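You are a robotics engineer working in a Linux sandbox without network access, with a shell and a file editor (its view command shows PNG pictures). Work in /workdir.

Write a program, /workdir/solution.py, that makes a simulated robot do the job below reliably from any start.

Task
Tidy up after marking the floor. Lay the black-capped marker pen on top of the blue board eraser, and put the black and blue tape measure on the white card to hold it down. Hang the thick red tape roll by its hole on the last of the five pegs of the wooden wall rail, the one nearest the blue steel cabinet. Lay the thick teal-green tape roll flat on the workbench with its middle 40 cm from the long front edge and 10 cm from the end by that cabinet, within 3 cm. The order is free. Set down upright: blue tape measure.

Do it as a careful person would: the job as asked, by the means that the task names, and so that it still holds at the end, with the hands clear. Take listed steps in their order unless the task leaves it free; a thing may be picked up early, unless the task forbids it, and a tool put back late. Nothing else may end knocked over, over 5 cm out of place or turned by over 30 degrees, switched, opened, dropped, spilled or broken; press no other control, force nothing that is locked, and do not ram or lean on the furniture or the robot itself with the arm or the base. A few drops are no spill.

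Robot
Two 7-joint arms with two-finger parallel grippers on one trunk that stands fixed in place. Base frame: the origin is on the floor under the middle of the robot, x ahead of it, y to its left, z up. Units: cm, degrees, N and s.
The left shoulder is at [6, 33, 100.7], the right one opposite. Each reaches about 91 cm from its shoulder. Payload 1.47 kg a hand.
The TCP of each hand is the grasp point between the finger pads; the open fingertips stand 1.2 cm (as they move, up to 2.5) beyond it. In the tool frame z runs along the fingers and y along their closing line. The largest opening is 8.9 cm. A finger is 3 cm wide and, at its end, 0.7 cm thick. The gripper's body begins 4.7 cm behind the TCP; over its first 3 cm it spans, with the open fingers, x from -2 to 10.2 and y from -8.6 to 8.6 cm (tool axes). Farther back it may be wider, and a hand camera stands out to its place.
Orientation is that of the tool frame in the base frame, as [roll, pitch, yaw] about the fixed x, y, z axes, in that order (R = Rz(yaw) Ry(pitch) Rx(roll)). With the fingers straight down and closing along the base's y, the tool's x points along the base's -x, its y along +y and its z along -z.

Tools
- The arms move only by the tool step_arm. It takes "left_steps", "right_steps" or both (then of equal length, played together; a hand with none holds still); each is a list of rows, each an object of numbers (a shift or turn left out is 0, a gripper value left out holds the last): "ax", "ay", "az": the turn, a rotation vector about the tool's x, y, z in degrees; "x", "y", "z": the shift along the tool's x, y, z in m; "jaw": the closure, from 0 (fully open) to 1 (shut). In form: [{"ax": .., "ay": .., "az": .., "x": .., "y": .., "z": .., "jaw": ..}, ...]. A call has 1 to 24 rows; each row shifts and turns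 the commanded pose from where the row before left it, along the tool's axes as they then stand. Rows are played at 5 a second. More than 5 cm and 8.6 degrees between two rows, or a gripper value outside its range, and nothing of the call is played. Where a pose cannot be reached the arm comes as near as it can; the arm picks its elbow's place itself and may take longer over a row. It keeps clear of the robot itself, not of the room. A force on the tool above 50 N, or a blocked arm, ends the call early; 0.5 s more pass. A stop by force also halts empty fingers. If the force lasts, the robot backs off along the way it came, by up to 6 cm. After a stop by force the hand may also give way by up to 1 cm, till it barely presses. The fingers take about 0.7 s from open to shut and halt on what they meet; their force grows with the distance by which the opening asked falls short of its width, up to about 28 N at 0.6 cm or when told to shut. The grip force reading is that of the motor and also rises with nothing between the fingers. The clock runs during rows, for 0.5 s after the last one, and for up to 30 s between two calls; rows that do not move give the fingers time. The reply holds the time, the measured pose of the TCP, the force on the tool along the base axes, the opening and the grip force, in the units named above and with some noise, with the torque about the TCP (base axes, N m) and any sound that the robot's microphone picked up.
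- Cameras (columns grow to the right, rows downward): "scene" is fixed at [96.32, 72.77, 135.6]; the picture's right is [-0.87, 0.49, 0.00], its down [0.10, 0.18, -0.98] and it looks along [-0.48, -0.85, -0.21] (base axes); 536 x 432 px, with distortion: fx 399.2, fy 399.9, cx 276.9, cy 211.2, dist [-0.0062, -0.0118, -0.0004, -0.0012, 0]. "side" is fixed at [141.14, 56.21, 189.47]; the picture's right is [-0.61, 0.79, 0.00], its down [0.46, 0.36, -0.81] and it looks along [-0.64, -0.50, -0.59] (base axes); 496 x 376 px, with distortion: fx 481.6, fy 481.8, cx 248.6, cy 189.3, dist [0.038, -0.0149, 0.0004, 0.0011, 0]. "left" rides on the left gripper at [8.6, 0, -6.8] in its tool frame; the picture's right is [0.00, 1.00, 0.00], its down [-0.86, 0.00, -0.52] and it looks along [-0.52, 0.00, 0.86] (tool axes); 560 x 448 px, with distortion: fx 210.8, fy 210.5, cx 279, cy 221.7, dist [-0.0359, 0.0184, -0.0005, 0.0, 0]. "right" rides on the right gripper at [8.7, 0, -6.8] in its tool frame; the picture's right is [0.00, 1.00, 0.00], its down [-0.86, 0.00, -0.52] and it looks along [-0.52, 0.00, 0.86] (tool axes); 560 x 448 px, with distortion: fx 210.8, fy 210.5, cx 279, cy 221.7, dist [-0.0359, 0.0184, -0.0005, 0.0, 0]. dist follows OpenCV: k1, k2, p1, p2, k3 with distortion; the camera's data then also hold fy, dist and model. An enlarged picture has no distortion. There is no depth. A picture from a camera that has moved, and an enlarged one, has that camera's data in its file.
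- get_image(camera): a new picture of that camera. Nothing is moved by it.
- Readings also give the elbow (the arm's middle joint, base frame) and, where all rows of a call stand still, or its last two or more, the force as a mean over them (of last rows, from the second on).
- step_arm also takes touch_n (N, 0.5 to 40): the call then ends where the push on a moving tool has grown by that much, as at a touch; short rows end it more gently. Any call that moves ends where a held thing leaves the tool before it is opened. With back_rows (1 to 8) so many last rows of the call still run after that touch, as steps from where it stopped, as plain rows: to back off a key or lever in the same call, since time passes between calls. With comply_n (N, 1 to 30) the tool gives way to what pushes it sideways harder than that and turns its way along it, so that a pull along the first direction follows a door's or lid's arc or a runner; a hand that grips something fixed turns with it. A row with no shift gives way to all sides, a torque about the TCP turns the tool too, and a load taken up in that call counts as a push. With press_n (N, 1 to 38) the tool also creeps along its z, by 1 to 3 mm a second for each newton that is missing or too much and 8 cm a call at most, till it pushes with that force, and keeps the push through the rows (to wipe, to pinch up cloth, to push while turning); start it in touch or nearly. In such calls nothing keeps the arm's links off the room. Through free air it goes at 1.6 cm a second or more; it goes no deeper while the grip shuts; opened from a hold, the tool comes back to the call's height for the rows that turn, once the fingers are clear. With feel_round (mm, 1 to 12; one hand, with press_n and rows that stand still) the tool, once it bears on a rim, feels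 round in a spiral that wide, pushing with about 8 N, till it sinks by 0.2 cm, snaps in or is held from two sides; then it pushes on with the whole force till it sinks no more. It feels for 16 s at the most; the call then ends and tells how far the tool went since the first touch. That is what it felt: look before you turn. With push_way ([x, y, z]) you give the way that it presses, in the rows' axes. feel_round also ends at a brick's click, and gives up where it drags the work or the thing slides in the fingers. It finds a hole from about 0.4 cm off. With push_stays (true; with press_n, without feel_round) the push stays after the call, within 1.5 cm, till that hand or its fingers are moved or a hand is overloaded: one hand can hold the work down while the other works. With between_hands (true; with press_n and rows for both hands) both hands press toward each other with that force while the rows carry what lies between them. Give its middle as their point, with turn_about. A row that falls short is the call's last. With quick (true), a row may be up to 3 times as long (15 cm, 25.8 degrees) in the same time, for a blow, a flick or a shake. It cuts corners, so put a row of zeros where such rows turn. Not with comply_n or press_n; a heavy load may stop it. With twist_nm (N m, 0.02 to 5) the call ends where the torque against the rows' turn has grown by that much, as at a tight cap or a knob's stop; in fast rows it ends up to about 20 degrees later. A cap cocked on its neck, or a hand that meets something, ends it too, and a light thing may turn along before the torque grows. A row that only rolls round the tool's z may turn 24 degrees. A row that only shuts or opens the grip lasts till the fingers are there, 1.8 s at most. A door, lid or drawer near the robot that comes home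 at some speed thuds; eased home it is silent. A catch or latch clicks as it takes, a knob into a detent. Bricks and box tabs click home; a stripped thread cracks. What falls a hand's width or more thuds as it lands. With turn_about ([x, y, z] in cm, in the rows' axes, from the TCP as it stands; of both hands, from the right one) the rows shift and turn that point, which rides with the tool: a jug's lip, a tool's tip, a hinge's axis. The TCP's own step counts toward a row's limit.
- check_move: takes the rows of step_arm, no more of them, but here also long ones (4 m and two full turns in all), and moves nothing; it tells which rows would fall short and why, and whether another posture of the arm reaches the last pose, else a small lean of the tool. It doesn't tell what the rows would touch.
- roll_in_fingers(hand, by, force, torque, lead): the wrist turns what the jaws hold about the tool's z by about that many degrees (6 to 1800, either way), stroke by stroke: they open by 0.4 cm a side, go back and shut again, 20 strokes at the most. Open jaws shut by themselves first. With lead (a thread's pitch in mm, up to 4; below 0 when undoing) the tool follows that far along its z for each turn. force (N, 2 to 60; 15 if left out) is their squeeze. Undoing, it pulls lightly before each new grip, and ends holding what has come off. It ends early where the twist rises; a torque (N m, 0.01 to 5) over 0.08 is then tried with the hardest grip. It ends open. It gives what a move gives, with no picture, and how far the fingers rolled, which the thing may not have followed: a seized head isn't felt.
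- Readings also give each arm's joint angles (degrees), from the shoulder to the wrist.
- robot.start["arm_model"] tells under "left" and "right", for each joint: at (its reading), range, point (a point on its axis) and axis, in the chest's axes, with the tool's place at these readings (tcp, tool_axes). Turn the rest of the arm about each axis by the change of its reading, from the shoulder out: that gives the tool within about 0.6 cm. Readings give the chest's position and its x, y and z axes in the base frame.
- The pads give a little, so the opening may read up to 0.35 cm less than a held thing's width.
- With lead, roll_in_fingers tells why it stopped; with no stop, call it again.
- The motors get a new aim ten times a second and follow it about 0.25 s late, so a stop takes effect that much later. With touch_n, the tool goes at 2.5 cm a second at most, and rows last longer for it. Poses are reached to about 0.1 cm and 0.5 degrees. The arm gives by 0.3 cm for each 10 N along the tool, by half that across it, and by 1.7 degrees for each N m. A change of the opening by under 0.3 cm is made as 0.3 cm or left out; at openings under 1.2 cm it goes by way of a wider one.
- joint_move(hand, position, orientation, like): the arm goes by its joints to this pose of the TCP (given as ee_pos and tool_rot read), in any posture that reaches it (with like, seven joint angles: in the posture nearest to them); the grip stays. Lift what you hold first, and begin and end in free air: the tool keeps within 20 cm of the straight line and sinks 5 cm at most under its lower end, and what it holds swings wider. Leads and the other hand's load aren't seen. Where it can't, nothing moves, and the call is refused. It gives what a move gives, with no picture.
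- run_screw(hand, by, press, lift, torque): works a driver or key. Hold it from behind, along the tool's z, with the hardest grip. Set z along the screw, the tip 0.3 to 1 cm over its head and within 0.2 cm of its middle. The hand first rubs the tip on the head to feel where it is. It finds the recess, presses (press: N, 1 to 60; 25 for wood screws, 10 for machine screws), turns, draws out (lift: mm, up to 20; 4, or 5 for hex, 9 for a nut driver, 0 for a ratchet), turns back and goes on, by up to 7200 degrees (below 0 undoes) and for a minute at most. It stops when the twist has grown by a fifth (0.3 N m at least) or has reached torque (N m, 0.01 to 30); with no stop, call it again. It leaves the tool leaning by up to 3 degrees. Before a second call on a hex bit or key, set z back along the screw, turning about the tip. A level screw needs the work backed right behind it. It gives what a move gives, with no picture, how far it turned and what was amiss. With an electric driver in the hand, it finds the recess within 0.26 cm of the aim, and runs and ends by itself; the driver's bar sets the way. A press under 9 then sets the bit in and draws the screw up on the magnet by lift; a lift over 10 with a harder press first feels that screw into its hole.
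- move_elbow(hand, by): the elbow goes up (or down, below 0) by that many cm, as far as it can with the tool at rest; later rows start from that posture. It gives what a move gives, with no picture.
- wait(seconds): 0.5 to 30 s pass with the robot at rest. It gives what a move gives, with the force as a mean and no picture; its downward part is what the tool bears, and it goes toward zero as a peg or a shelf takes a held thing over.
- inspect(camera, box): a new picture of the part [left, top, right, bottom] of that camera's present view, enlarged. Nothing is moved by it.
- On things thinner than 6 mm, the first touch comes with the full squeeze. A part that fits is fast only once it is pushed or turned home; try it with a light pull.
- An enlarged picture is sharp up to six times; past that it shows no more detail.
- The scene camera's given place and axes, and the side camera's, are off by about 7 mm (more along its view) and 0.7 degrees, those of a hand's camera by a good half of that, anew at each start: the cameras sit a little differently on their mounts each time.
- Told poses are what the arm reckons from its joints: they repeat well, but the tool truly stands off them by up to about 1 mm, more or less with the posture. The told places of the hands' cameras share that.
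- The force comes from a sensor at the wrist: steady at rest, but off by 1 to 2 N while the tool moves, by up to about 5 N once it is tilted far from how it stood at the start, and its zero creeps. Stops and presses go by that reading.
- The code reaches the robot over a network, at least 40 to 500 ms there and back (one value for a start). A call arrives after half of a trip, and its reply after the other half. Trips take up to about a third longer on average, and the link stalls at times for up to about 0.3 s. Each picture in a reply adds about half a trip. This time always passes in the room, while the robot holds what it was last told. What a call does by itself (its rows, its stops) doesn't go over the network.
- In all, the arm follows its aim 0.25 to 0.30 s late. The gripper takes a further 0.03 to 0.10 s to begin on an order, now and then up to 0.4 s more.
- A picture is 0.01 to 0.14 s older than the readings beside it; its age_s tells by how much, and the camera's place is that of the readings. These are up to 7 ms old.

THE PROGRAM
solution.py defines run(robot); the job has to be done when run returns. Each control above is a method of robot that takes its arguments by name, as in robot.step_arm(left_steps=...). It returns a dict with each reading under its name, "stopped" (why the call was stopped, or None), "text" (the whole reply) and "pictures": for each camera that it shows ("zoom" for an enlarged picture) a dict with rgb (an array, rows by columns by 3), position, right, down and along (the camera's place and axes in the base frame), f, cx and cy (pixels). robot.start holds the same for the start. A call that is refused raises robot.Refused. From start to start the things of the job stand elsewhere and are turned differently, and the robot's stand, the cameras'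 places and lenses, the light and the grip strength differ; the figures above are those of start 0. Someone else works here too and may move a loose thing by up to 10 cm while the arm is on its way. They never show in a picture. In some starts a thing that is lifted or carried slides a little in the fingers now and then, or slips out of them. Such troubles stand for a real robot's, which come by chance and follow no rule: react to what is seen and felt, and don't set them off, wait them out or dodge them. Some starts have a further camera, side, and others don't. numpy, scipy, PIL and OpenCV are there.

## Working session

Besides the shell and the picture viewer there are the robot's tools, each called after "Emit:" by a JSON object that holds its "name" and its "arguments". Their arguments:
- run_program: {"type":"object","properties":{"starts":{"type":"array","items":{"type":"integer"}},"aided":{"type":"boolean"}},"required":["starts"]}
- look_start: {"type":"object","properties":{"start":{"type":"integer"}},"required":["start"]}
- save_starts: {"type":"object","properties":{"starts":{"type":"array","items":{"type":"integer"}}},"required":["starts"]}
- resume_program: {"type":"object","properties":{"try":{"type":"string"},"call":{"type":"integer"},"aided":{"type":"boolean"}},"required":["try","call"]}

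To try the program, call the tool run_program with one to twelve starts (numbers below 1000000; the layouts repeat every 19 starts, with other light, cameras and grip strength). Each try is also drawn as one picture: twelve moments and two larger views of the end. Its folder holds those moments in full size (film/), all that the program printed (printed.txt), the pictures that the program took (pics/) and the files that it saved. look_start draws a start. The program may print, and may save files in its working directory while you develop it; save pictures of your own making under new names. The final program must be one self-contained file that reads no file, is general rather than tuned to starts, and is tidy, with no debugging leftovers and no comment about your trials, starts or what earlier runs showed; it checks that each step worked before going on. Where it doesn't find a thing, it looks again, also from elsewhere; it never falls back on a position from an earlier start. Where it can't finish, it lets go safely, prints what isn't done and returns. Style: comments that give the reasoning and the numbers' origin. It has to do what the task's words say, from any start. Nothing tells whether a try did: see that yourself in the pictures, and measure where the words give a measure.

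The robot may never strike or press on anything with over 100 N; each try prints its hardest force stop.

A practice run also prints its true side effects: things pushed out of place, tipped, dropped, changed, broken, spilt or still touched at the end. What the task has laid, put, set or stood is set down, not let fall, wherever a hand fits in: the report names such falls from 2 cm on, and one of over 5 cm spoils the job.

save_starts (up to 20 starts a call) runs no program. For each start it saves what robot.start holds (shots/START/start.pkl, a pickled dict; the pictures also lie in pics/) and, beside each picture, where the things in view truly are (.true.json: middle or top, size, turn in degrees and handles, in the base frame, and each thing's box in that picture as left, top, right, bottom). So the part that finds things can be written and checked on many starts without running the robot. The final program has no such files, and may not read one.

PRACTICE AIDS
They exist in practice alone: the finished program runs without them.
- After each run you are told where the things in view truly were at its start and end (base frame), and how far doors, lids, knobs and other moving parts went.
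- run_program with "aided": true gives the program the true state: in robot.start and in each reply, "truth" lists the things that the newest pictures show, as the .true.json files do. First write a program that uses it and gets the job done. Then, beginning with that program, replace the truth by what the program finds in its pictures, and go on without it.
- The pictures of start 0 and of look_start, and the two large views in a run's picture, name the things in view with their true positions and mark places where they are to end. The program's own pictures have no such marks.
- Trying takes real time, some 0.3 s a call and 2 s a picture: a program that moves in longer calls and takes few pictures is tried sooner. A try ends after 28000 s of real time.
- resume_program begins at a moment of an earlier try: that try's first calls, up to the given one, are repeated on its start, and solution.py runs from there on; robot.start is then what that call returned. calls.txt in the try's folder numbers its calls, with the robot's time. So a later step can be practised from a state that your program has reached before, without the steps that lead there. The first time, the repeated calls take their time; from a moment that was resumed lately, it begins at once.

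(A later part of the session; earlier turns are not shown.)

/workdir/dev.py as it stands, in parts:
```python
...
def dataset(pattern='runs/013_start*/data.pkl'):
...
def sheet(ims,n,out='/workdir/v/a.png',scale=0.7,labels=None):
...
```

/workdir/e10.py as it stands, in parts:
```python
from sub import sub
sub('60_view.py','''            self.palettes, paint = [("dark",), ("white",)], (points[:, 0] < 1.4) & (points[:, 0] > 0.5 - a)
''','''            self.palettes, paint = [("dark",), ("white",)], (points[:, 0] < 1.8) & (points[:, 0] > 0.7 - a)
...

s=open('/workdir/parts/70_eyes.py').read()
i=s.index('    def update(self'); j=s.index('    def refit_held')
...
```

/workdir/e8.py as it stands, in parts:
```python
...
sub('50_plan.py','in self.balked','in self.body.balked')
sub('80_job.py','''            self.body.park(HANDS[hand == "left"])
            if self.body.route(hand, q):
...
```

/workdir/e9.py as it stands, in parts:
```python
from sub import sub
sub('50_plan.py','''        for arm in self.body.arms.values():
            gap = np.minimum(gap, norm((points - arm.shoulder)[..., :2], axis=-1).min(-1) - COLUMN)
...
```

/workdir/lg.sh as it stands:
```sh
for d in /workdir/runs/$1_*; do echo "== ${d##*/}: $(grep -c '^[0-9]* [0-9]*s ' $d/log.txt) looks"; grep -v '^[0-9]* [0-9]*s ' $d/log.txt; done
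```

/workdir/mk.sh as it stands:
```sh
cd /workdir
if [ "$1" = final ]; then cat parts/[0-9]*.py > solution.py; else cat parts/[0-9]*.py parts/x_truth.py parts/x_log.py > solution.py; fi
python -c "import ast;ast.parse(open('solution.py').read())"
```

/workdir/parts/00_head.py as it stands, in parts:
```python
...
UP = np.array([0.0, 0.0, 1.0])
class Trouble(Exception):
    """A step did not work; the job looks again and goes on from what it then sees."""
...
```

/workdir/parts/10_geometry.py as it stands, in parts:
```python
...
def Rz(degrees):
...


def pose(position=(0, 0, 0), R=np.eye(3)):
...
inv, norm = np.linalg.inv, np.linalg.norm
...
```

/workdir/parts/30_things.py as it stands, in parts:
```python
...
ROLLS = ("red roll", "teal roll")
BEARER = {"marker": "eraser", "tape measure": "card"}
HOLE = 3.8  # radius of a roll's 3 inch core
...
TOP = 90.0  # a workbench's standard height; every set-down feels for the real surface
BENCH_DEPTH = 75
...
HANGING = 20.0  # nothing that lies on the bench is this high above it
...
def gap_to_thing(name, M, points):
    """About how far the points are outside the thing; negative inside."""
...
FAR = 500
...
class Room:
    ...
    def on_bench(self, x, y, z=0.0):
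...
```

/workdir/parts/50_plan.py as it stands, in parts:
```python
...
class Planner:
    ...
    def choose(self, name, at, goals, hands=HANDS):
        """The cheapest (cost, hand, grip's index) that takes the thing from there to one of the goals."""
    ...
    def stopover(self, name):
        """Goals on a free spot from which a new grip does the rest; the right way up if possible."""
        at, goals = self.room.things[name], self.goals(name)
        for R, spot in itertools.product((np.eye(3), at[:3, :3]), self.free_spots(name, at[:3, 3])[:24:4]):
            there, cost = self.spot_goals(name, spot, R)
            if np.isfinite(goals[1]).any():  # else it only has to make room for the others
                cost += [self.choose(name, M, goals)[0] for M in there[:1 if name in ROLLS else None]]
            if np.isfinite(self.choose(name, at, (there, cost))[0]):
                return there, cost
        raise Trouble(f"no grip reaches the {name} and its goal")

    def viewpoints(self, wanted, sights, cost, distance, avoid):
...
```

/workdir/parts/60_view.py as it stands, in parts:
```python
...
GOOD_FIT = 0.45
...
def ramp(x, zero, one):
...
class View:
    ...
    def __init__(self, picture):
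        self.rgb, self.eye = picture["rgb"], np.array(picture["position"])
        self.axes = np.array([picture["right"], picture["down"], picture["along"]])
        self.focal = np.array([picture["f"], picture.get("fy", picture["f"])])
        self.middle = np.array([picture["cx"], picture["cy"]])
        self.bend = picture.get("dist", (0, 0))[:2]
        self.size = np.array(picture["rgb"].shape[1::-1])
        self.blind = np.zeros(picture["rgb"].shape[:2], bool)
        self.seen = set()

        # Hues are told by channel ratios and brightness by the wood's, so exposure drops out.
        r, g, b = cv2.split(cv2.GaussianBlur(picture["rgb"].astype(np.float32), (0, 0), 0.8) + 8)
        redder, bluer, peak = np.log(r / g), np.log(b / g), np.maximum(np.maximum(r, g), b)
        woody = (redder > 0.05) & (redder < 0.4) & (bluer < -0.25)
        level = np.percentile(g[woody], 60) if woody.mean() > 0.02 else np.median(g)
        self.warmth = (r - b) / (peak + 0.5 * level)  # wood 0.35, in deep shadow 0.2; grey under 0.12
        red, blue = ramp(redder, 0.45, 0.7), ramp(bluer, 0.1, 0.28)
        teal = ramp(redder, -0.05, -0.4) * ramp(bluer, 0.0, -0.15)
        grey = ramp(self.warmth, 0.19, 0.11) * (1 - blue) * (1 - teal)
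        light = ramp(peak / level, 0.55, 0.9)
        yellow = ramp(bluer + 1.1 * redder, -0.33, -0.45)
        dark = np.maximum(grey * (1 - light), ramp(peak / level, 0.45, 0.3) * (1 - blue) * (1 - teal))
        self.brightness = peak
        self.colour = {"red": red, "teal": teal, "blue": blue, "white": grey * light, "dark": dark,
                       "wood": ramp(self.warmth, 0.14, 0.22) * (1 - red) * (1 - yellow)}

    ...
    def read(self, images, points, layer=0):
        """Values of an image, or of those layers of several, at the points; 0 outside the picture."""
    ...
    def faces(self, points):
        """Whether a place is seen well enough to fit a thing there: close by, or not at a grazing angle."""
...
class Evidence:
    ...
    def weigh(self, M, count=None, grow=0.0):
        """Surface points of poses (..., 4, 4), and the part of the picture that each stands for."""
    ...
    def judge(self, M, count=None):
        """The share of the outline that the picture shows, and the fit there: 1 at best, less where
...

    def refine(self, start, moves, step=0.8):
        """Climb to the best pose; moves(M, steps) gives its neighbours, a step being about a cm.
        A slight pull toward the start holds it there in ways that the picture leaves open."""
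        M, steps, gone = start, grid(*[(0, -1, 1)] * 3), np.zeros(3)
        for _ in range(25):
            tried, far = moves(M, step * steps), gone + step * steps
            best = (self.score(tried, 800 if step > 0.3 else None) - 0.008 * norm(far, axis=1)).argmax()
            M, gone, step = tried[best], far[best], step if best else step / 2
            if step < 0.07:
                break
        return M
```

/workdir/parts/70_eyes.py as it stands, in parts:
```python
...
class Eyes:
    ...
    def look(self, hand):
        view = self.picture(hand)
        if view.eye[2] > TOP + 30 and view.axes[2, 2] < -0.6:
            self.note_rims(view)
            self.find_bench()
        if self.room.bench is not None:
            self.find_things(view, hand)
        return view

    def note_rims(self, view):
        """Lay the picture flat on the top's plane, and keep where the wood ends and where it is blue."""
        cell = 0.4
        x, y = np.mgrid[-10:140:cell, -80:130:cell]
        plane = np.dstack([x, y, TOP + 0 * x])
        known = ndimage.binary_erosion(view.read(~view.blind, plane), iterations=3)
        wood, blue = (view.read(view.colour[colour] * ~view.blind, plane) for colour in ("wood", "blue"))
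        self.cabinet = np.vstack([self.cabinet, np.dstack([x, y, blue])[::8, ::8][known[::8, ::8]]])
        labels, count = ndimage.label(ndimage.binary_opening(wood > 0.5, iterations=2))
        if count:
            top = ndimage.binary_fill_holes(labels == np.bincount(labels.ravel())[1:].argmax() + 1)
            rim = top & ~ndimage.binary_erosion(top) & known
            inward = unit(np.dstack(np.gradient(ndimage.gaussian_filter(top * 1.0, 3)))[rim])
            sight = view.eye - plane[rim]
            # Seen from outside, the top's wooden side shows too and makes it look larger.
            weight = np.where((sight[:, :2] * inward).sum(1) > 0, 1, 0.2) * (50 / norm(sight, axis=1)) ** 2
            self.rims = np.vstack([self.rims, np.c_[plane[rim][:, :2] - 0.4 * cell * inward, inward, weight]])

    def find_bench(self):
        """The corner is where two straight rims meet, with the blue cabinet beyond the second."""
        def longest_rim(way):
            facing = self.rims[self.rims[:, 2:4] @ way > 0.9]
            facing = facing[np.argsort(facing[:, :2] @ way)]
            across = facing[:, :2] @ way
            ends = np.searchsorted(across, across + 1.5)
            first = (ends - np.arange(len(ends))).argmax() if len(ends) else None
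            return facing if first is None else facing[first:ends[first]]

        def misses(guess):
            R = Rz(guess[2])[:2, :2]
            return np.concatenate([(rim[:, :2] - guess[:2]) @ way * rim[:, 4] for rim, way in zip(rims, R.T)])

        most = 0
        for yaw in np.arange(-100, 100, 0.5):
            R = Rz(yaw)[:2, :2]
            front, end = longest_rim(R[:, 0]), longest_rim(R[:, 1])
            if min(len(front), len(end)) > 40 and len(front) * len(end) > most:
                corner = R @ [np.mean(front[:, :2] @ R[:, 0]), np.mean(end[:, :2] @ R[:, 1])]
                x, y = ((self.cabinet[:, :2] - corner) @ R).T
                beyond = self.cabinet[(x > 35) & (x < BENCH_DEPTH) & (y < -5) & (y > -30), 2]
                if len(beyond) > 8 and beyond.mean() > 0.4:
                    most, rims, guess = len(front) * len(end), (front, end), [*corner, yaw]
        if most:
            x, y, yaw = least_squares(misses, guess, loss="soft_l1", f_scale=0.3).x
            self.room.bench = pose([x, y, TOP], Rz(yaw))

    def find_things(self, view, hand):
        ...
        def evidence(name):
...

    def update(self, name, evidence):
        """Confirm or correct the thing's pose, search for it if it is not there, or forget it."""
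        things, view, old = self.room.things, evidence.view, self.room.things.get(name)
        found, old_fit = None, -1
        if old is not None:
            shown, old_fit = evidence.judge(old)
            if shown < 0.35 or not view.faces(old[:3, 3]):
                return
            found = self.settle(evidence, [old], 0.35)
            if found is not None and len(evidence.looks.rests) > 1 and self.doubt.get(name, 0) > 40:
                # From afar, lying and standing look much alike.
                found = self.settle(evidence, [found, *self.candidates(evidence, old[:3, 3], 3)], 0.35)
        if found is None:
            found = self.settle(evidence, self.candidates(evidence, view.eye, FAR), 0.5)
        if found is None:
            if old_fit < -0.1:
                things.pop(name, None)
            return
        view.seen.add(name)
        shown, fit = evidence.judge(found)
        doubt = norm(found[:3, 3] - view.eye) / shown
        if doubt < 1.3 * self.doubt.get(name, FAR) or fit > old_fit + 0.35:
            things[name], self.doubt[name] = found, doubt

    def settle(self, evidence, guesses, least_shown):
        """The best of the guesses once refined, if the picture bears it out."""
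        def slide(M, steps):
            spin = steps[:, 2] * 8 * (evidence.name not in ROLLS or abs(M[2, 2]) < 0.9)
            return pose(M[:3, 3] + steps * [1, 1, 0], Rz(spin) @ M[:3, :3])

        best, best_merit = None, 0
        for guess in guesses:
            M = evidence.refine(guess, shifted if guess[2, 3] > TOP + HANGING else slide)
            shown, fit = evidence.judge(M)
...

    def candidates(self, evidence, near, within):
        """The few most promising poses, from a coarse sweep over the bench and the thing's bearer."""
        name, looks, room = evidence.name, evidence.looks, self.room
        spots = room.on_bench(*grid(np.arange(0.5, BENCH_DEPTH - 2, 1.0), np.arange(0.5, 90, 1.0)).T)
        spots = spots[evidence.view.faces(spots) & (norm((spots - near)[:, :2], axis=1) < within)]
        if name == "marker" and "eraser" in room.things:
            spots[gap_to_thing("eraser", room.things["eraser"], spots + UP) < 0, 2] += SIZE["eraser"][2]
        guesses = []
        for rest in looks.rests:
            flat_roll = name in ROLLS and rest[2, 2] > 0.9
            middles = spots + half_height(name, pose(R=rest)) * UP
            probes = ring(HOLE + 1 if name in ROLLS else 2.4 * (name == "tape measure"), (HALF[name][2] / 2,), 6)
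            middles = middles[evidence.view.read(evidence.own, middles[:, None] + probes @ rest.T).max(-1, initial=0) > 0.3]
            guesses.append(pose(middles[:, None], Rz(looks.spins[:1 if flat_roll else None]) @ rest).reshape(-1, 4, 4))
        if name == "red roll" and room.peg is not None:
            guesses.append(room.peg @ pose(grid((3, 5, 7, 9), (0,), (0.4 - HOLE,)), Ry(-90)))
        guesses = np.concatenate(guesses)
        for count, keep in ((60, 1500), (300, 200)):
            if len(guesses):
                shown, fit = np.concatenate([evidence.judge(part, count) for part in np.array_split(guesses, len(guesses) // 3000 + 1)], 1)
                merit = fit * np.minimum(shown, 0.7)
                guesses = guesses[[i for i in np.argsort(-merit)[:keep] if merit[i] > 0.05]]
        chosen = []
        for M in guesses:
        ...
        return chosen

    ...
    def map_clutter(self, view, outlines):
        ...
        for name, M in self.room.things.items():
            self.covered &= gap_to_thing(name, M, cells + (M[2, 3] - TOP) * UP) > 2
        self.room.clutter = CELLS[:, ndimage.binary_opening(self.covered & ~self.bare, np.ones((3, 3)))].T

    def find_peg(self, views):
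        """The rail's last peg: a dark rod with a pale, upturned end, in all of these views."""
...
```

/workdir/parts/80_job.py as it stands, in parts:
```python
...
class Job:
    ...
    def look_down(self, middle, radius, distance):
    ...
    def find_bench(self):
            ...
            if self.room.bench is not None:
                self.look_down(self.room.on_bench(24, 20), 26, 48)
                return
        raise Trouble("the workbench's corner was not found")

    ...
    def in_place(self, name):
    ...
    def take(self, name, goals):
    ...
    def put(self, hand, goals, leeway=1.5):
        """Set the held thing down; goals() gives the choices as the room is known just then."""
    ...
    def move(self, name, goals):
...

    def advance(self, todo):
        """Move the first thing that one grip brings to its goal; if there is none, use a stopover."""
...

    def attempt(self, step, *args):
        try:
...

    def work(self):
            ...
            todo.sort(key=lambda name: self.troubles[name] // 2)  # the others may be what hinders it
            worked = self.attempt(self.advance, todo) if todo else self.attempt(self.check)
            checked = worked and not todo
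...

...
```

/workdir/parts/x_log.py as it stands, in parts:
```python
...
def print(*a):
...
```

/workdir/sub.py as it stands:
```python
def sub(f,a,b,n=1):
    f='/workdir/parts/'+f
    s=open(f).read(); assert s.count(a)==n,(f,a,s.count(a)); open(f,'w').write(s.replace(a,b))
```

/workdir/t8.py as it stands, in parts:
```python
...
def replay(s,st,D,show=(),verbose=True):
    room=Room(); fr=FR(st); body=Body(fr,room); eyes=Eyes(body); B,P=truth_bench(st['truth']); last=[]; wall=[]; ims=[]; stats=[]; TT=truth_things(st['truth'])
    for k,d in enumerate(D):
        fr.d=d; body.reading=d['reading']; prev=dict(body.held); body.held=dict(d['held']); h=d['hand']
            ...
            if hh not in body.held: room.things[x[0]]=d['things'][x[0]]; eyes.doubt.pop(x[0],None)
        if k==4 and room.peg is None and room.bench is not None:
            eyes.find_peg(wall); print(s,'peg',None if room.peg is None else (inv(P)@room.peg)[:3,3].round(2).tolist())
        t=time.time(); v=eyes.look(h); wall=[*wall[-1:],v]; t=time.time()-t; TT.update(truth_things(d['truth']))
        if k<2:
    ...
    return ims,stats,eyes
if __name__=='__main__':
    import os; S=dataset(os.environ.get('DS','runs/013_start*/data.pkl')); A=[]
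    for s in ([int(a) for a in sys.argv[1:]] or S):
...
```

View /workdir/v/a.png

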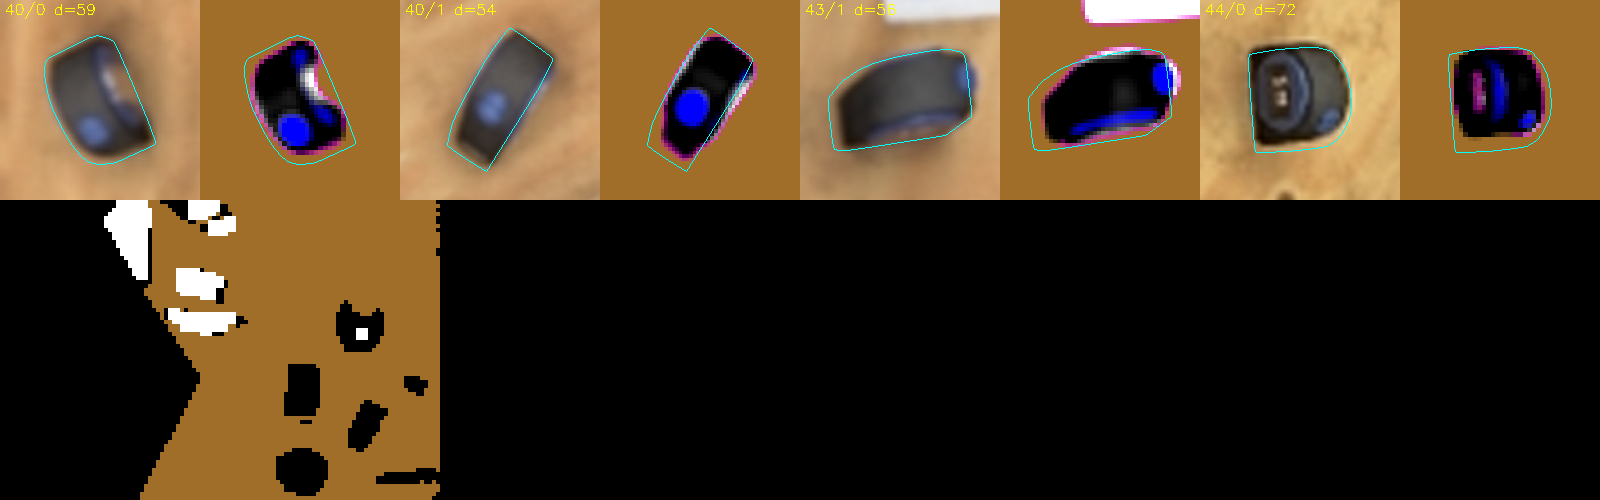

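```bash
cd /workdir && cat > e11.py <<'E'
from sub import sub
sub('60_view.py','''        self.brightness = peak
''','''        # Blurred together, dark and wood keep the wood's hue; there the edge is half way in brightness.
        rim = cv2.dilate(dark, np.ones((4, 4), np.uint8)[:3, :3], iterations=2) * ramp(peak / level, 1.0, 0.7)
        dark = np.maximum(dark, rim * (1 - blue) * (1 - teal) * (1 - red))
        self.brightness = peak
''')
sub('60_view.py','np.ones((4, 4), np.uint8)[:3, :3], iterations=2','np.ones((5, 5))')
sub('60_view.py','''"white": grey * light,''','''"white": grey * light * (1 - dark),''')
sub('60_view.py','''* (1 - red) * (1 - yellow)}''','''* (1 - red) * (1 - yellow) * (1 - dark)}''')
sub('60_view.py','''    def refine(self''','''    def stands_alone(self, M):
        """What a new find needs as well: its surroundings in the picture, and a tape measure's blue."""
        points, area = self.weigh(M, 800)
        blue = (area * self.view.read(self.view.colour["blue"], points)).sum() / area.sum()
        in_sight = self.view.read(~self.view.blind, self.weigh(M, 800, 1.2)[0]).mean()
        return in_sight > 0.85 and (self.name != "tape measure" or blue > 0.02)

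    def refine(self''')
sub('70_eyes.py','''            # Seen from outside, the top's wooden side shows too and makes it look larger.
            weight = np.where((sight[:, :2] * inward).sum(1) > 0, 1, 0.2) * (50 / norm(sight, axis=1)) ** 2
            self.rims = np.vstack([self.rims, np.c_[plane[rim][:, :2] - 0.4 * cell * inward, inward, weight]])
''','''            # Seen from outside, the top's wooden side, 4 cm high, shows too and makes it look larger.
            side = 4 * np.maximum(0, -(sight[:, :2] * inward).sum(1)) / sight[:, 2]
            weight = (50 / norm(sight, axis=1)) ** 2 / (1 + side)
            edge = plane[rim][:, :2] + (side[:, None] - 0.4 * cell) * inward
            self.rims = np.vstack([self.rims, np.c_[edge, inward, weight]])
''')
sub('70_eyes.py','''(x > 35) & (x < BENCH_DEPTH) & (y < -5) & (y > -30), 2]
                if len(beyond) > 8 and beyond.mean() > 0.4:''','''(x > 12) & (x < BENCH_DEPTH) & (y < -4) & (y > -30), 2]
                if len(beyond) > 8 and beyond.mean() > 0.3:''')
sub('70_eyes.py','''            self.covered &= gap_to_thing(name, M, cells + (M[2, 3] - TOP) * UP) > 2
''','''            middle = cells + (M[2, 3] - TOP) * UP
            self.covered &= (gap_to_thing(name, M, middle) > 2) & (norm(middle - M[:3, 3], axis=-1) > HOLE)
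''')
s=open('/workdir/parts/70_eyes.py').read()
i=s.index('    def update(self'); j=s.index('    def candidates')
s=s[:i]+'''    def update(self, name, evidence):
        """Confirm or correct the thing's pose, search for it if it is not there, or forget it."""
        things, view, old = self.room.things, evidence.view, self.room.things.get(name)
        guesses, old_fit = [], 1
        afar = self.doubt.get(name, 0) > 40  # then it may be something else, or lying and not standing
        if old is not None and view.faces(old[:3, 3]) and evidence.judge(old)[0] > 0.35:
            old_fit = evidence.judge(old)[1]
            guesses = self.settle(evidence, [old], 0.35)
        elif old is not None and not afar:
            return
        if afar or not guesses:
            guesses += [M for M in self.settle(evidence, self.candidates(evidence), 0.5) if evidence.stands_alone(M)]
        if not guesses:
            if old_fit < -0.1:
                del things[name]
            return
        shown, fit = evidence.judge(np.array(guesses))
        best = np.argmax(fit + 0.3 * shown + [0.08 * M[2, 2] for M in guesses])  # in doubt, the usual way up
        doubt = norm(guesses[best][:3, 3] - view.eye) / shown[best]
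        if old is None or doubt < 1.3 * self.doubt.get(name, FAR) or fit[best] > old_fit + 0.35:
            things[name], self.doubt[name] = guesses[best], doubt
        view.seen.add(name)

    def settle(self, evidence, guesses, least_shown):
        """The guesses, refined, that the picture bears out."""
        def slide(M, steps):
            spin = steps[:, 2] * 8 * (evidence.name not in ROLLS or abs(M[2, 2]) < 0.9)
            return pose(M[:3, 3] + steps * [1, 1, 0], Rz(spin) @ M[:3, :3])

        refined = [evidence.refine(M, shifted if M[2, 3] > TOP + HANGING else slide) for M in guesses]
        return [M for M in refined if (np.array(evidence.judge(M)) > [least_shown, GOOD_FIT]).all()]

'''+s[j:]
open('/workdir/parts/70_eyes.py','w').write(s)
sub('70_eyes.py','def candidates(self, evidence, near, within):','def candidates(self, evidence):')
sub('70_eyes.py','''        spots = spots[evidence.view.faces(spots) & (norm((spots - near)[:, :2], axis=1) < within)]
''','''        reach = np.min([norm(spots - arm.shoulder, axis=1) for arm in self.body.arms.values()], axis=0)
        spots = spots[evidence.view.faces(spots) & (reach < 88)]
''')
s=open('/workdir/parts/80_job.py').read()
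i=s.index('    def advance(self'); j=s.index('    def attempt')
s=s[:i]+'''    def is_direct(self, name):
        """Whether one grip brings the thing to its goal."""
        return self.plan.choose(name, self.room.things[name], self.plan.goals(name))[1] is not None

    def hinders(self, name, others):
        at = self.room.things.pop(name)
        hinders = any(self.is_direct(other) for other in others if other != name)
        self.room.things[name] = at
        return hinders

    def advance(self, todo):
        """Move the first thing that one grip brings to its goal; if there is none, use a stopover."""
        things = self.room.things
        self.busy_with = todo[0]
        self.find_things(todo + [BEARER[name] for name in todo if name in BEARER])
        for name in [name for name in todo if name not in things or BEARER.get(name, name) not in things]:
            print(f"The {name} or its place was not found.")
            self.troubles[name] += 3
            todo.remove(name)
        todo = [name for name in todo if not self.in_place(name)]
        for name in todo:
            self.busy_with = name
            if name == "red roll" and self.room.peg is None:
                return self.find_peg()
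            if self.is_direct(name):
                return self.move(name, self.plan.goals(name))
        for name in todo:
            self.busy_with = name
            # A close look first: what seems to be in the way may not be.
            self.look_down(things[name][:3, 3], 13, 26)
            if any(other not in things or self.is_direct(other) for other in todo):
                self.troubles[name] += 1
                return
            goal_is_free = np.isfinite(self.plan.goals(name)[1]).any()
            goals = self.plan.stopover(name) if goal_is_free or self.hinders(name, todo) else None
            if goals:
                self.troubles[name] += 1
                return self.put(self.take(name, goals), lambda: goals)
        if todo:
            raise Trouble(f"no grip reaches the {self.busy_with} and its goal")

'''+s[j:]
open('/workdir/parts/80_job.py','w').write(s)
sub('50_plan.py','''                return there, cost
        raise Trouble(f"no grip reaches the {name} and its goal")
''','''                return there, cost
        return None
''')
sub('80_job.py','''            worked = self.attempt(self.advance, todo) if todo else''','''            worked = self.attempt(self.advance, list(todo)) if todo else''')
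E
python e11.py; python - <<'E'
s=open('/workdir/t8.py').read()
s=s.replace("if k==4 and room.peg is None and room.bench is not None:","if 'take' in d['tag'] and room.peg is None and room.bench is not None and k<9:").replace("wall=[*wall[-1:],v]","wall=[*wall[-1:],v] if 'rail' in d['tag'] else wall").replace("for k,d in enumerate(D):","for k,d in enumerate(D[:32]):")
open('/workdir/t8.py','w').write(s)
E
(DS='runs/014_start*/data.pkl' timeout 570 python t8.py 2>&1 | grep -v -e peg -e clutter | cut -c1-170 > /tmp/a.txt) & timeout 570 python t8.py 2>&1 | grep -v -e peg -e clutter | cut -c1-170; wait; cat /tmp/a.txt
```

```text
15 | 0 | look_down | tape measure e=[0.1 0.3 0. ] a=-40 up=1 seen
15 1 bench ([0.21, 0.24], 0.18) found 6 2.4s
16 1 bench ([-0.28, -0.55], 0.41) found 6 2.7s
16 | 22 | move/take | eraser e=[-0.3  0.8  0. ] a=2 up=1 seen
17 1 bench ([0.13, 0.03], 0.19) found 6 2.5s
17 | 5 | move/take | marker e=[38.2 11.3  0. ] a=-15 up=1 seen
17 | 14 | move/put | marker MISSING
18 1 bench ([0.18, 0.28], -0.04) found 6 2.0s
18 | 1 | look_down | tape measure e=[ 0.4 -0.3  0. ] a=10 up=1 seen
18 | 17 | move/take | marker MISSING
19 | 0 | look_down | red roll e=[ 0.8 -0.3  0. ] a=0 up=1 seen | card e=[0.8 0.2 0. ] a=0 up=1 seen
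19 1 bench ([0.24, 0.46], -0.15) found 6 2.1s
2 1 bench ([0.05, -0.15], -0.04) found 6 2.8s
27 1 bench ([-0.34, 0.17], 0.36) found 6 2.4s
27 | 13 | move/take | marker e=[-0.2  0.2  0. ] a=9 up=1 seen
3 | 0 | look_down | tape measure e=[ 0.1 -0.8  0. ] a=-7 up=1 seen
3 1 bench ([0.52, 0.04], 0.24) found 6 2.1s
5 1 bench ([-0.11, 0.05], -0.22) found 6 2.0s
9 1 bench ([0.32, -0.06], 0.15) found 6 3.0s
red roll 58 [[0.25, 0.54, 0.85], [0.0, 0.0, 0.0]]
teal roll 70 [[0.13, 0.52, 0.63], [0.0, 0.0, 0.0]]
card 71 [[0.18, 0.5, 0.82], [0.4, 1.0, 1.4]]
eraser 91 [[0.21, 0.44, 0.84], [0.6, 1.8, 2.4]]
tape measure 81 [[0.21, 0.51, 0.81], [1.6, 4.0, 40.0]]
marker 75 [[0.15, 0.42, 39.8], [0.6, 1.4, 15.2]]
39 1 bench ([-0.29, -0.0], 0.33) found 6 2.0s
39 | 7 | move/hang | tape measure e=[-0.7  0.8  0. ] a=5 up=1 
39 | 12 | move/put | tape measure e=[-0.4  0.9  0.7] a=5 up=1 seen
40 1 bench ([-0.21, -0.07], -0.42) found 6 2.7s
41 | 0 | look_down | card e=[ 0.5 -0.8  0. ] a=-1 up=1 seen | tape measure e=[ 0.3 -0.8  0. ] a=-3 up=1 seen
41 1 bench ([0.32, -0.85], 1.31) found 6 2.3s
42 1 bench ([-1.55, -0.94], 0.16) found 6 2.3s
42 | 1 | look_down | red roll e=[-0.6 -0.8  0. ] a=0 up=1 seen | card e=[-0.5 -1.   0. ] a=-0 up=1 seen | eraser e=[-0.5 -0.8  0. ] a=-1 up=1 seen | tape measure e=[-0.5 
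42 | 2 | look_down | teal roll e=[ 0.8 -0.6  0. ] a=0 up=1 seen
43 1 bench ([0.25, 0.21], -0.11) found 6 2.4s
44 1 bench ([-0.51, 0.37], 0.24) found 6 2.2s
red roll 36 [[0.26, 0.49, 0.97], [0.0, 0.0, 0.0]]
teal roll 53 [[0.18, 0.72, 1.01], [0.0, 0.0, 0.0]]
card 54 [[0.12, 0.52, 1.12], [0.2, 1.4, 2.0]]
eraser 65 [[0.13, 0.33, 0.96], [0.4, 1.52, 3.4]]
tape measure 54 [[0.17, 0.46, 1.22], [1.09, 3.8, 5.4]]
marker 56 [[0.19, 0.49, 0.73], [0.55, 1.05, 2.0]]
```

```bash
cd /workdir && cat > v4.py <<'E'
import sys,os
exec(open('t8.py').read().split("if __name__")[0])
S=dataset(os.environ.get('DS','runs/013_start*/data.pkl')); ims=[]
import io,contextlib
for a in sys.argv[1:]:
    s,ks=a.split('/'); s=int(s); ks=[int(k) for k in ks.split(',')]; st,D=S[s]
    with contextlib.redirect_stdout(io.StringIO()): ims+=replay(s,st,D[:max(ks)+1],show=ks)[0]
sheet(ims,min(3,len(ims)),scale=0.9)
E
python v4.py 17/5 18/16,17
```

```text
(no output)
```

View /workdir/v/a.png

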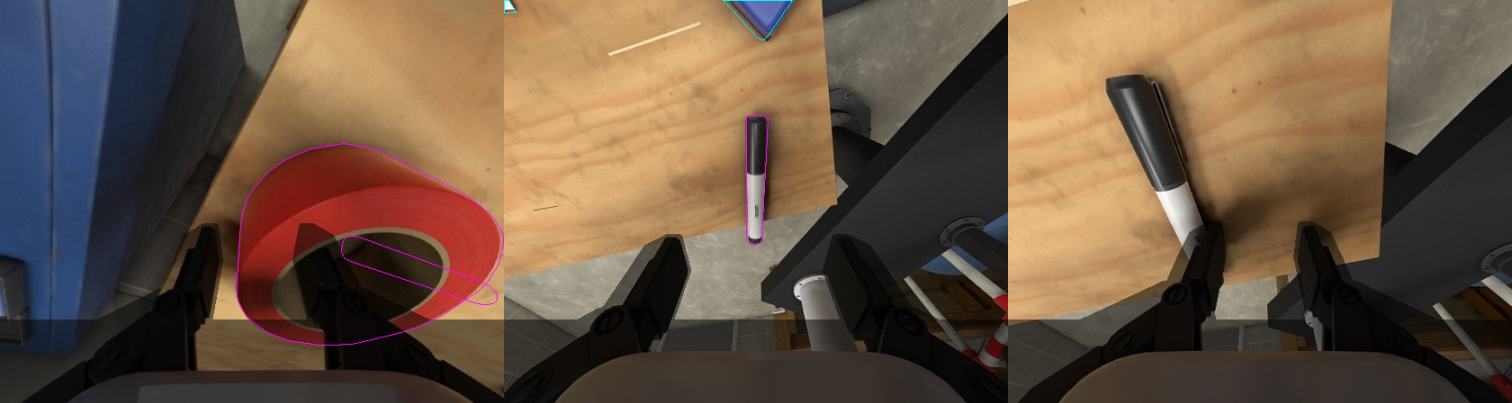

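```bash
cd /workdir && cat > e12.py <<'E'
from sub import sub
sub('60_view.py','''        """What a new find needs as well: its surroundings in the picture, and a tape measure's blue."""
        points, area = self.weigh(M, 800)
        blue = (area * self.view.read(self.view.colour["blue"], points)).sum() / area.sum()
        in_sight = self.view.read(~self.view.blind, self.weigh(M, 800, 1.2)[0]).mean()
        return in_sight > 0.85 and (self.name != "tape measure" or blue > 0.02)
''','''        """What a new find needs as well: its surroundings in the picture, and the colour that tells
        it from any other dark thing or a deep shadow."""
        colour, least = {"tape measure": ("blue", 0.02), "marker": ("white", 0.25)}.get(self.name, ("dark", 0))
        points, area = self.weigh(M, 800)
        share = (area * self.view.read(self.view.colour[colour], points)).sum() / area.sum()
        return share >= least and self.view.read(~self.view.blind, self.weigh(M, 800, 1.2)[0]).mean() > 0.85
''')
sub('70_eyes.py','view.eye[2] > TOP + 30 and','view.eye[2] > TOP + 23 and')
sub('80_job.py','''                self.look_down(self.room.on_bench(24, 20), 26, 48)
''','''                self.look_down(self.room.on_bench(26, 20), 26, 48)
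                self.look_down(self.room.on_bench(14, 14), 17, 31)  # from close by, a camera's lean matters less
''')
E
python e12.py; sh mk.sh; timeout 500 python t8.py 17 | grep -v peg | head -4
```

```text
17 1 bench ([0.13, 0.03], 0.19) found 6 2.2s
    17 clutter 251 [[39.5, 47.5], [40.5, 47.5], [41.5, 47.5]] 12
red roll 5 [[0.13, 0.28, 0.39], [0.0, 0.0, 0.0]]
teal roll 7 [[0.08, 0.23, 0.27], [0.0, 0.0, 0.0]]
```

Emit:
{"name": "run_program", "arguments": {"starts": [40,41,42,45,46,47,48,49], "aided": true}}

```text
start 40: the program ran to its end; ended at 171 s after 93 calls; force stops 0; side effects: none; picture: runs/015_start40/film.png
truly, at the start (base frame, cm): marker pen middle [26.4, 25.0, 90.9], turned -101.0 degrees; board eraser middle [34.5, 30.2, 91.5], turned -6.0 degrees; tape measure middle [46.7, 34.0, 93.3], turned 117.0 degrees; index card middle [45.7, 53.6, 90.1], turned 128.0 degrees; floor tape roll middle [63.3, 32.6, 92.5], turned 61.0 degrees; fifth tape peg top [86.5, 40.0, 130.6], turned -90.0 degrees; floor tape roll middle [27.8, 45.1, 92.5], turned 13.0 degrees; workbench top top [70.0, 132.5, 90.0], turned -180.0 degrees
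truly, at the end (base frame, cm): marker pen middle [34.6, 30.5, 93.9], turned -96.0 degrees; board eraser middle [34.5, 30.2, 91.5], turned -6.0 degrees; tape measure middle [45.7, 53.6, 93.6], turned 127.0 degrees; index card middle [45.7, 53.6, 90.1], turned 128.0 degrees; floor tape roll middle [85.3, 40.0, 127.0], turned 88.0 degrees; fifth tape peg top [86.5, 40.0, 130.6], turned -90.0 degrees; floor tape roll middle [59.8, 29.6, 92.5], turned -76.0 degrees; workbench top top [70.0, 132.5, 90.0], turned -180.0 degrees
truly, parts that move: equipment cleaner bottle trigger turns from 0 (shut) to 20 (open) degrees: -0 at the start, -0 to -0 on the way, -0 at the end; first aid cabinet door turns from 0 (shut) to 105 (open) degrees: 0 at the start, 0 to 0 on the way, 0 at the end

start 41: the program ran to its end; ended at 181 s after 104 calls; force stops 0; side effects: none; picture: runs/015_start41/film.png
truly, at the start (base frame, cm): marker pen middle [36.5, 2.4, 90.9], turned -130.0 degrees; board eraser middle [52.0, 1.2, 91.5], turned 16.0 degrees; tape measure middle [50.4, -14.2, 93.3], turned -160.0 degrees; index card middle [69.6, 5.8, 90.1], turned -50.0 degrees; floor tape roll middle [70.1, -14.7, 92.5], turned 176.0 degrees; fifth tape peg top [89.4, -32.9, 130.6], turned -135.0 degrees; floor tape roll middle [55.8, 19.7, 92.5], turned 57.0 degrees; workbench top top [143.2, 44.2, 90.0], turned 135.0 degrees
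truly, at the end (base frame, cm): marker pen middle [52.0, 1.3, 93.9], turned -74.0 degrees; board eraser middle [52.0, 1.2, 91.5], turned 16.0 degrees; tape measure middle [70.0, 5.9, 93.6], turned 176.0 degrees; index card middle [69.6, 5.8, 90.1], turned -50.0 degrees; floor tape roll middle [88.3, -31.7, 127.0], turned -136.0 degrees; fifth tape peg top [89.4, -32.9, 130.6], turned -135.0 degrees; floor tape roll middle [63.7, -21.3, 92.5], turned 1.0 degrees; lid middle [51.6, -70.0, 108.3], turned 135.0 degrees; first aid cabinet door middle [40.0, -74.1, 148.0], turned to 0.0 degrees (shut 0.0, open 105.0); rubber stamp middle [44.5, -37.5, 93.8], turned -135.0 degrees; drink bottle middle [51.6, -70.0, 99.4], turned 135.0 degrees
truly, parts that move: first aid cabinet door turns from 0 (shut) to 105 (open) degrees: 0 at the start, 0 to 0 on the way, 0 at the end; top drawer slides from 0 (shut) to 455 (open) mm: 0 at the start, 0 to 0 on the way, 0 at the end; second drawer slides from 0 (shut) to 455 (open) mm: 0 at the start, 0 to 0 on the way, 0 at the end; equipment cleaner bottle trigger turns from 0 (shut) to 20 (open) degrees: -0 at the start, -0 to -0 on the way, -0 at the end

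start 42: the program ran to its end; ended at 222 s after 107 calls; force stops 0; side effects: none; picture: runs/015_start42/film.png
truly, at the start (base frame, cm): marker pen middle [32.5, -5.3, 90.9], turned -54.0 degrees; board eraser middle [44.8, -16.3, 91.5], turned -136.0 degrees; tape measure middle [56.0, -11.3, 93.3], turned -77.0 degrees; index card middle [73.4, -16.4, 90.1], turned -120.0 degrees; floor tape roll middle [58.4, -28.6, 92.5], turned -78.0 degrees; fifth tape peg top [85.9, -36.4, 130.6], turned -135.0 degrees; floor tape roll middle [43.8, 6.2, 92.5], turned 141.0 degrees; workbench top top [139.7, 40.7, 90.0], turned 135.0 degrees
truly, at the end (base frame, cm): marker pen middle [44.6, -16.4, 93.9], turned -45.0 degrees; board eraser middle [44.8, -16.3, 91.5], turned -136.0 degrees; tape measure middle [73.3, -16.1, 93.6], turned -44.0 degrees; index card middle [73.4, -16.4, 90.1], turned -120.0 degrees; floor tape roll middle [84.9, -35.4, 127.0], turned -134.0 degrees; fifth tape peg top [85.9, -36.4, 130.6], turned -135.0 degrees; floor tape roll middle [60.2, -24.3, 92.5], turned 96.0 degrees; rubber stamp middle [41.0, -41.0, 93.8], turned -135.0 degrees; lid middle [48.1, -73.5, 108.3], turned 135.0 degrees; first aid cabinet door middle [36.5, -77.6, 148.0], turned to 0.0 degrees (shut 0.0, open 105.0); drink bottle middle [48.1, -73.5, 99.4], turned 135.0 degrees
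truly, parts that move: first aid cabinet door turns from 0 (shut) to 105 (open) degrees: 0 at the start, 0 to 0 on the way, 0 at the end; equipment cleaner bottle trigger turns from 0 (shut) to 20 (open) degrees: -0 at the start, -0 to -0 on the way, -0 at the end

start 45: the program ran to its end; ended at 188 s after 101 calls; force stops 0; side effects: none; picture: runs/015_start45/film.png
truly, at the start (base frame, cm): marker pen middle [35.4, -0.1, 90.9], turned 132.0 degrees; board eraser middle [43.1, 1.5, 91.5], turned -122.0 degrees; tape measure middle [52.8, -27.3, 93.3], turned -137.0 degrees; index card middle [63.6, 0.8, 90.1], turned 81.0 degrees; floor tape roll middle [65.8, -21.4, 92.5], turned -67.0 degrees; fifth tape peg top [85.9, -36.4, 130.6], turned -135.0 degrees; floor tape roll middle [53.0, 11.7, 92.5], turned 60.0 degrees; workbench top top [139.7, 40.7, 90.0], turned 135.0 degrees
truly, at the end (base frame, cm): marker pen middle [43.3, 1.5, 93.9], turned 149.0 degrees; board eraser middle [43.1, 1.5, 91.5], turned -122.0 degrees; tape measure middle [63.6, 0.8, 93.6], turned 95.0 degrees; index card middle [63.6, 0.8, 90.1], turned 81.0 degrees; floor tape roll middle [85.1, -35.6, 127.0], turned 52.0 degrees; fifth tape peg top [85.9, -36.4, 130.6], turned -135.0 degrees; floor tape roll middle [60.0, -24.5, 92.5], turned -2.0 degrees; workbench top top [139.7, 40.7, 90.0], turned 135.0 degrees; rubber stamp middle [41.0, -41.0, 93.8], turned -135.0 degrees; lid middle [48.1, -73.5, 108.3], turned 135.0 degrees; first aid cabinet door middle [36.5, -77.6, 148.0], turned to 0.0 degrees (shut 0.0, open 105.0); drink bottle middle [48.1, -73.5, 99.4], turned 135.0 degrees
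truly, parts that move: top drawer slides from 0 (shut) to 455 (open) mm: 0 at the start, 0 to 0 on the way, 0 at the end; equipment cleaner bottle trigger turns from 0 (shut) to 20 (open) degrees: -0 at the start, -0 to -0 on the way, -0 at the end; second drawer slides from 0 (shut) to 455 (open) mm: 0 at the start, 0 to 0 on the way, 0 at the end; first aid cabinet door turns from 0 (shut) to 105 (open) degrees: 0 at the start, 0 to 0 on the way, 0 at the end; kitchen scale tare button slides from 0 (shut) to 2 (open) mm: -0 at the start, -0 to -0 on the way, -0 at the end

start 46: the program ran to its end; ended at 231 s after 115 calls; force stops 0; side effects: none; picture: runs/015_start46/film.png
truly, at the start (base frame, cm): marker pen middle [44.8, 5.4, 90.9], turned -134.0 degrees; board eraser middle [51.0, -19.4, 91.5], turned 47.0 degrees; tape measure middle [57.1, -14.3, 93.3], turned 127.0 degrees; index card middle [80.0, 2.8, 90.1], turned -114.0 degrees; floor tape roll middle [67.5, -23.4, 92.5], turned -124.0 degrees; fifth tape peg top [93.0, -36.4, 130.6], turned -135.0 degrees; floor tape roll middle [60.5, 3.1, 92.5], turned 97.0 degrees; workbench top top [146.7, 40.7, 90.0], turned 135.0 degrees
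truly, at the end (base frame, cm): marker pen middle [50.9, -19.3, 93.9], turned 137.0 degrees; board eraser middle [51.0, -19.4, 91.5], turned 47.0 degrees; tape measure middle [80.2, 2.7, 93.6], turned 156.0 degrees; index card middle [80.0, 2.8, 90.1], turned -114.0 degrees; floor tape roll middle [92.0, -35.4, 127.0], turned -131.0 degrees; fifth tape peg top [93.0, -36.4, 130.6], turned -135.0 degrees; floor tape roll middle [67.1, -24.8, 92.5], turned 51.0 degrees; workbench top top [146.7, 40.7, 90.0], turned 135.0 degrees; rubber stamp middle [48.1, -41.0, 93.8], turned -135.0 degrees; lid middle [55.2, -73.5, 108.3], turned 135.0 degrees; first aid cabinet door middle [43.6, -77.6, 148.0], turned to 0.0 degrees (shut 0.0, open 105.0)
truly, parts that move: top drawer slides from 0 (shut) to 455 (open) mm: 0 at the start, 0 to 0 on the way, 0 at the end; second drawer slides from 0 (shut) to 455 (open) mm: 0 at the start, 0 to 0 on the way, 0 at the end; first aid cabinet door turns from 0 (shut) to 105 (open) degrees: 0 at the start, 0 to 0 on the way, 0 at the end

start 47: the program ran to its end; ended at 179 s after 96 calls; force stops 0; side effects: none; picture: runs/015_start47/film.png
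truly, at the start (base frame, cm): marker pen middle [25.8, 21.6, 90.9], turned -134.0 degrees; board eraser middle [38.8, 22.8, 91.5], turned 2.0 degrees; tape measure middle [51.1, 40.6, 93.3], turned 99.0 degrees; index card middle [62.5, 50.6, 90.1], turned -156.0 degrees; floor tape roll middle [61.5, 27.5, 92.5], turned 150.0 degrees; fifth tape peg top [86.5, 35.0, 130.6], turned -90.0 degrees; floor tape roll middle [40.3, 40.0, 92.5], turned 156.0 degrees; workbench top top [70.0, 127.5, 90.0], turned -180.0 degrees
truly, at the end (base frame, cm): marker pen middle [38.7, 22.7, 93.9], turned -88.0 degrees; board eraser middle [38.8, 22.8, 91.5], turned 2.0 degrees; tape measure middle [62.6, 50.6, 93.6], turned 69.0 degrees; index card middle [62.5, 50.6, 90.1], turned -156.0 degrees; floor tape roll middle [85.6, 35.0, 127.0], turned 95.0 degrees; fifth tape peg top [86.5, 35.0, 130.6], turned -90.0 degrees; floor tape roll middle [60.2, 25.0, 92.5], turned -175.0 degrees; workbench top top [70.0, 127.5, 90.0], turned -180.0 degrees
truly, parts that move: equipment cleaner bottle trigger turns from 0 (shut) to 20 (open) degrees: -0 at the start, -0 to -0 on the way, -0 at the end; second drawer slides from 0 (shut) to 455 (open) mm: 0 at the start, 0 to 0 on the way, 0 at the end; kitchen scale tare button slides from 0 (shut) to 2 (open) mm: -0 at the start, -0 to -0 on the way, -0 at the end; first aid cabinet door turns from 0 (shut) to 105 (open) degrees: 0 at the start, 0 to 0 on the way, 0 at the end

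start 48: the program ran to its end; ended at 223 s after 105 calls; force stops 0; side effects: none; picture: runs/015_start48/film.png
truly, at the start (base frame, cm): marker pen middle [43.0, -7.4, 90.9], turned 46.0 degrees; board eraser middle [54.0, -7.8, 91.5], turned -50.0 degrees; tape measure middle [51.3, -19.8, 93.3], turned -43.0 degrees; index card middle [74.5, 4.4, 90.1], turned -6.0 degrees; floor tape roll middle [72.1, -24.0, 92.5], turned -151.0 degrees; fifth tape peg top [93.0, -36.4, 130.6], turned -135.0 degrees; floor tape roll middle [60.3, 10.4, 92.5], turned -133.0 degrees; workbench top top [146.7, 40.7, 90.0], turned 135.0 degrees
truly, at the end (base frame, cm): marker pen middle [54.4, -7.7, 93.9], turned 40.0 degrees; board eraser middle [54.0, -7.8, 91.5], turned -50.0 degrees; tape measure middle [74.7, 4.2, 93.6], turned -5.0 degrees; index card middle [74.5, 4.4, 90.1], turned -6.0 degrees; floor tape roll middle [92.2, -35.6, 127.0], turned -126.0 degrees; fifth tape peg top [93.0, -36.4, 130.6], turned -135.0 degrees; floor tape roll middle [67.0, -24.5, 92.5], turned -161.0 degrees; rubber stamp middle [48.1, -41.0, 93.8], turned -135.0 degrees; lid middle [55.2, -73.5, 108.3], turned 135.0 degrees; first aid cabinet door middle [43.6, -77.6, 148.0], turned to 0.0 degrees (shut 0.0, open 105.0)
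truly, parts that move: top drawer slides from 0 (shut) to 455 (open) mm: 0 at the start, 0 to 0 on the way, 0 at the end; second drawer slides from 0 (shut) to 455 (open) mm: 0 at the start, 0 to 0 on the way, 0 at the end; first aid cabinet door turns from 0 (shut) to 105 (open) degrees: 0 at the start, 0 to 0 on the way, 0 at the end

start 49: the program ran to its end; ended at 217 s after 122 calls; force stops 0; side effects: none; picture: runs/015_start49/film.png
truly, at the start (base frame, cm): marker pen middle [42.9, -0.7, 90.9], turned 49.0 degrees; board eraser middle [51.8, -11.8, 91.5], turned 132.0 degrees; tape measure middle [58.4, -16.9, 93.3], turned -59.0 degrees; index card middle [79.5, 11.5, 90.1], turned -112.0 degrees; floor tape roll middle [74.2, -14.6, 92.5], turned -134.0 degrees; fifth tape peg top [89.4, -32.9, 130.6], turned -135.0 degrees; floor tape roll middle [52.8, 14.3, 92.5], turned 25.0 degrees; workbench top top [143.2, 44.2, 90.0], turned 135.0 degrees
truly, at the end (base frame, cm): marker pen middle [51.7, -11.6, 93.9], turned 43.0 degrees; board eraser middle [51.7, -11.6, 91.5], turned 133.0 degrees; tape measure middle [79.4, 11.6, 93.6], turned -22.0 degrees; index card middle [79.5, 11.5, 90.1], turned -112.0 degrees; floor tape roll middle [88.3, -31.7, 127.0], turned 116.0 degrees; fifth tape peg top [89.4, -32.9, 130.6], turned -135.0 degrees; floor tape roll middle [63.5, -21.0, 92.5], turned -51.0 degrees; workbench top top [143.2, 44.2, 90.0], turned 135.0 degrees; lid middle [51.6, -70.0, 108.3], turned 135.0 degrees; first aid cabinet door middle [40.0, -74.1, 148.0], turned to 0.0 degrees (shut 0.0, open 105.0); rubber stamp middle [44.5, -37.5, 93.8], turned -135.0 degrees; drink bottle middle [51.6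, -70.0, 99.4], turned 135.0 degrees
truly, parts that move: first aid cabinet door turns from 0 (shut) to 105 (open) degrees: 0 at the start, 0 to 0 on the way, 0 at the end; top drawer slides from 0 (shut) to 455 (open) mm: 0 at the start, 0 to 0 on the way, 0 at the end; second drawer slides from 0 (shut) to 455 (open) mm: 0 at the start, 0 to 0 on the way, 0 at the end; equipment cleaner bottle trigger turns from 0 (shut) to 20 (open) degrees: -0 at the start, -0 to -0 on the way, -0 at the end
```

```bash
cd /workdir && sh lg.sh 015
```

```text
== 015_start40: 23 looks
All four things are in place.
== 015_start41: 23 looks
All four things are in place.
== 015_start42: 24 looks
All four things are in place.
== 015_start45: 23 looks
   ! tape measure ERR [-0.  -0.1  0. ] -8
All four things are in place.
== 015_start46: 26 looks
   ! marker LOST
At 182 s: the fingers met something on the way to the marker.
   ! marker now at [43.1  0.4 90.9] up 1
All four things are in place.
== 015_start47: 23 looks
All four things are in place.
== 015_start48: 23 looks
All four things are in place.
== 015_start49: 26 looks
   stopped: stopped in row 5 (left hand): the held thing left the tool; the commanded pose is now the measured one
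At 114 s: the tape measure slipped out of the fingers.
   ! tape measure now at [ 57.5 -16.4  93.3] up 1
All four things are in place.
```

Emit:
{"name": "resume_program", "arguments": {"try": "006_start8", "call": 28, "aided": true}}

```text
start 8: the program ran to its end; ended at 581 s after 152 calls; force stops 0; side effects: tape measure tipped; picture: runs/016_start8/film.png
truly, at the start (base frame, cm): marker pen middle [44.8, 5.4, 90.9], turned -134.0 degrees; board eraser middle [51.0, -19.4, 91.5], turned 47.0 degrees; tape measure middle [57.1, -14.3, 93.3], turned 127.0 degrees; index card middle [80.0, 2.8, 90.1], turned -114.0 degrees; floor tape roll middle [67.5, -23.4, 92.5], turned -124.0 degrees; fifth tape peg top [93.0, -36.4, 130.6], turned -135.0 degrees; floor tape roll middle [60.5, 3.1, 92.5], turned 97.0 degrees; workbench top top [146.7, 40.7, 90.0], turned 135.0 degrees
truly, at the end (base frame, cm): marker pen middle [51.2, -19.4, 93.9], turned 135.0 degrees; board eraser middle [51.0, -19.4, 91.5], turned 47.0 degrees; tape measure middle [76.9, -0.4, 91.8], turned 172.0 degrees; index card middle [81.3, 4.0, 90.4], turned -109.0 degrees; floor tape roll middle [92.1, -35.4, 127.0], turned -107.0 degrees; fifth tape peg top [93.0, -36.4, 130.6], turned -135.0 degrees; floor tape roll middle [67.5, -25.0, 92.5], turned 66.0 degrees; rubber stamp middle [48.1, -41.0, 93.8], turned -135.0 degrees; lid middle [55.2, -73.5, 108.3], turned 135.0 degrees; first aid cabinet door middle [43.6, -77.6, 148.0], turned to 0.0 degrees (shut 0.0, open 105.0)
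truly, parts that move: top drawer slides from 0 (shut) to 455 (open) mm: 0 at the start, 0 to 0 on the way, 0 at the end; second drawer slides from 0 (shut) to 455 (open) mm: 0 at the start, 0 to 0 on the way, 0 at the end; first aid cabinet door turns from 0 (shut) to 105 (open) degrees: 0 at the start, 0 to 0 on the way, 0 at the end
```

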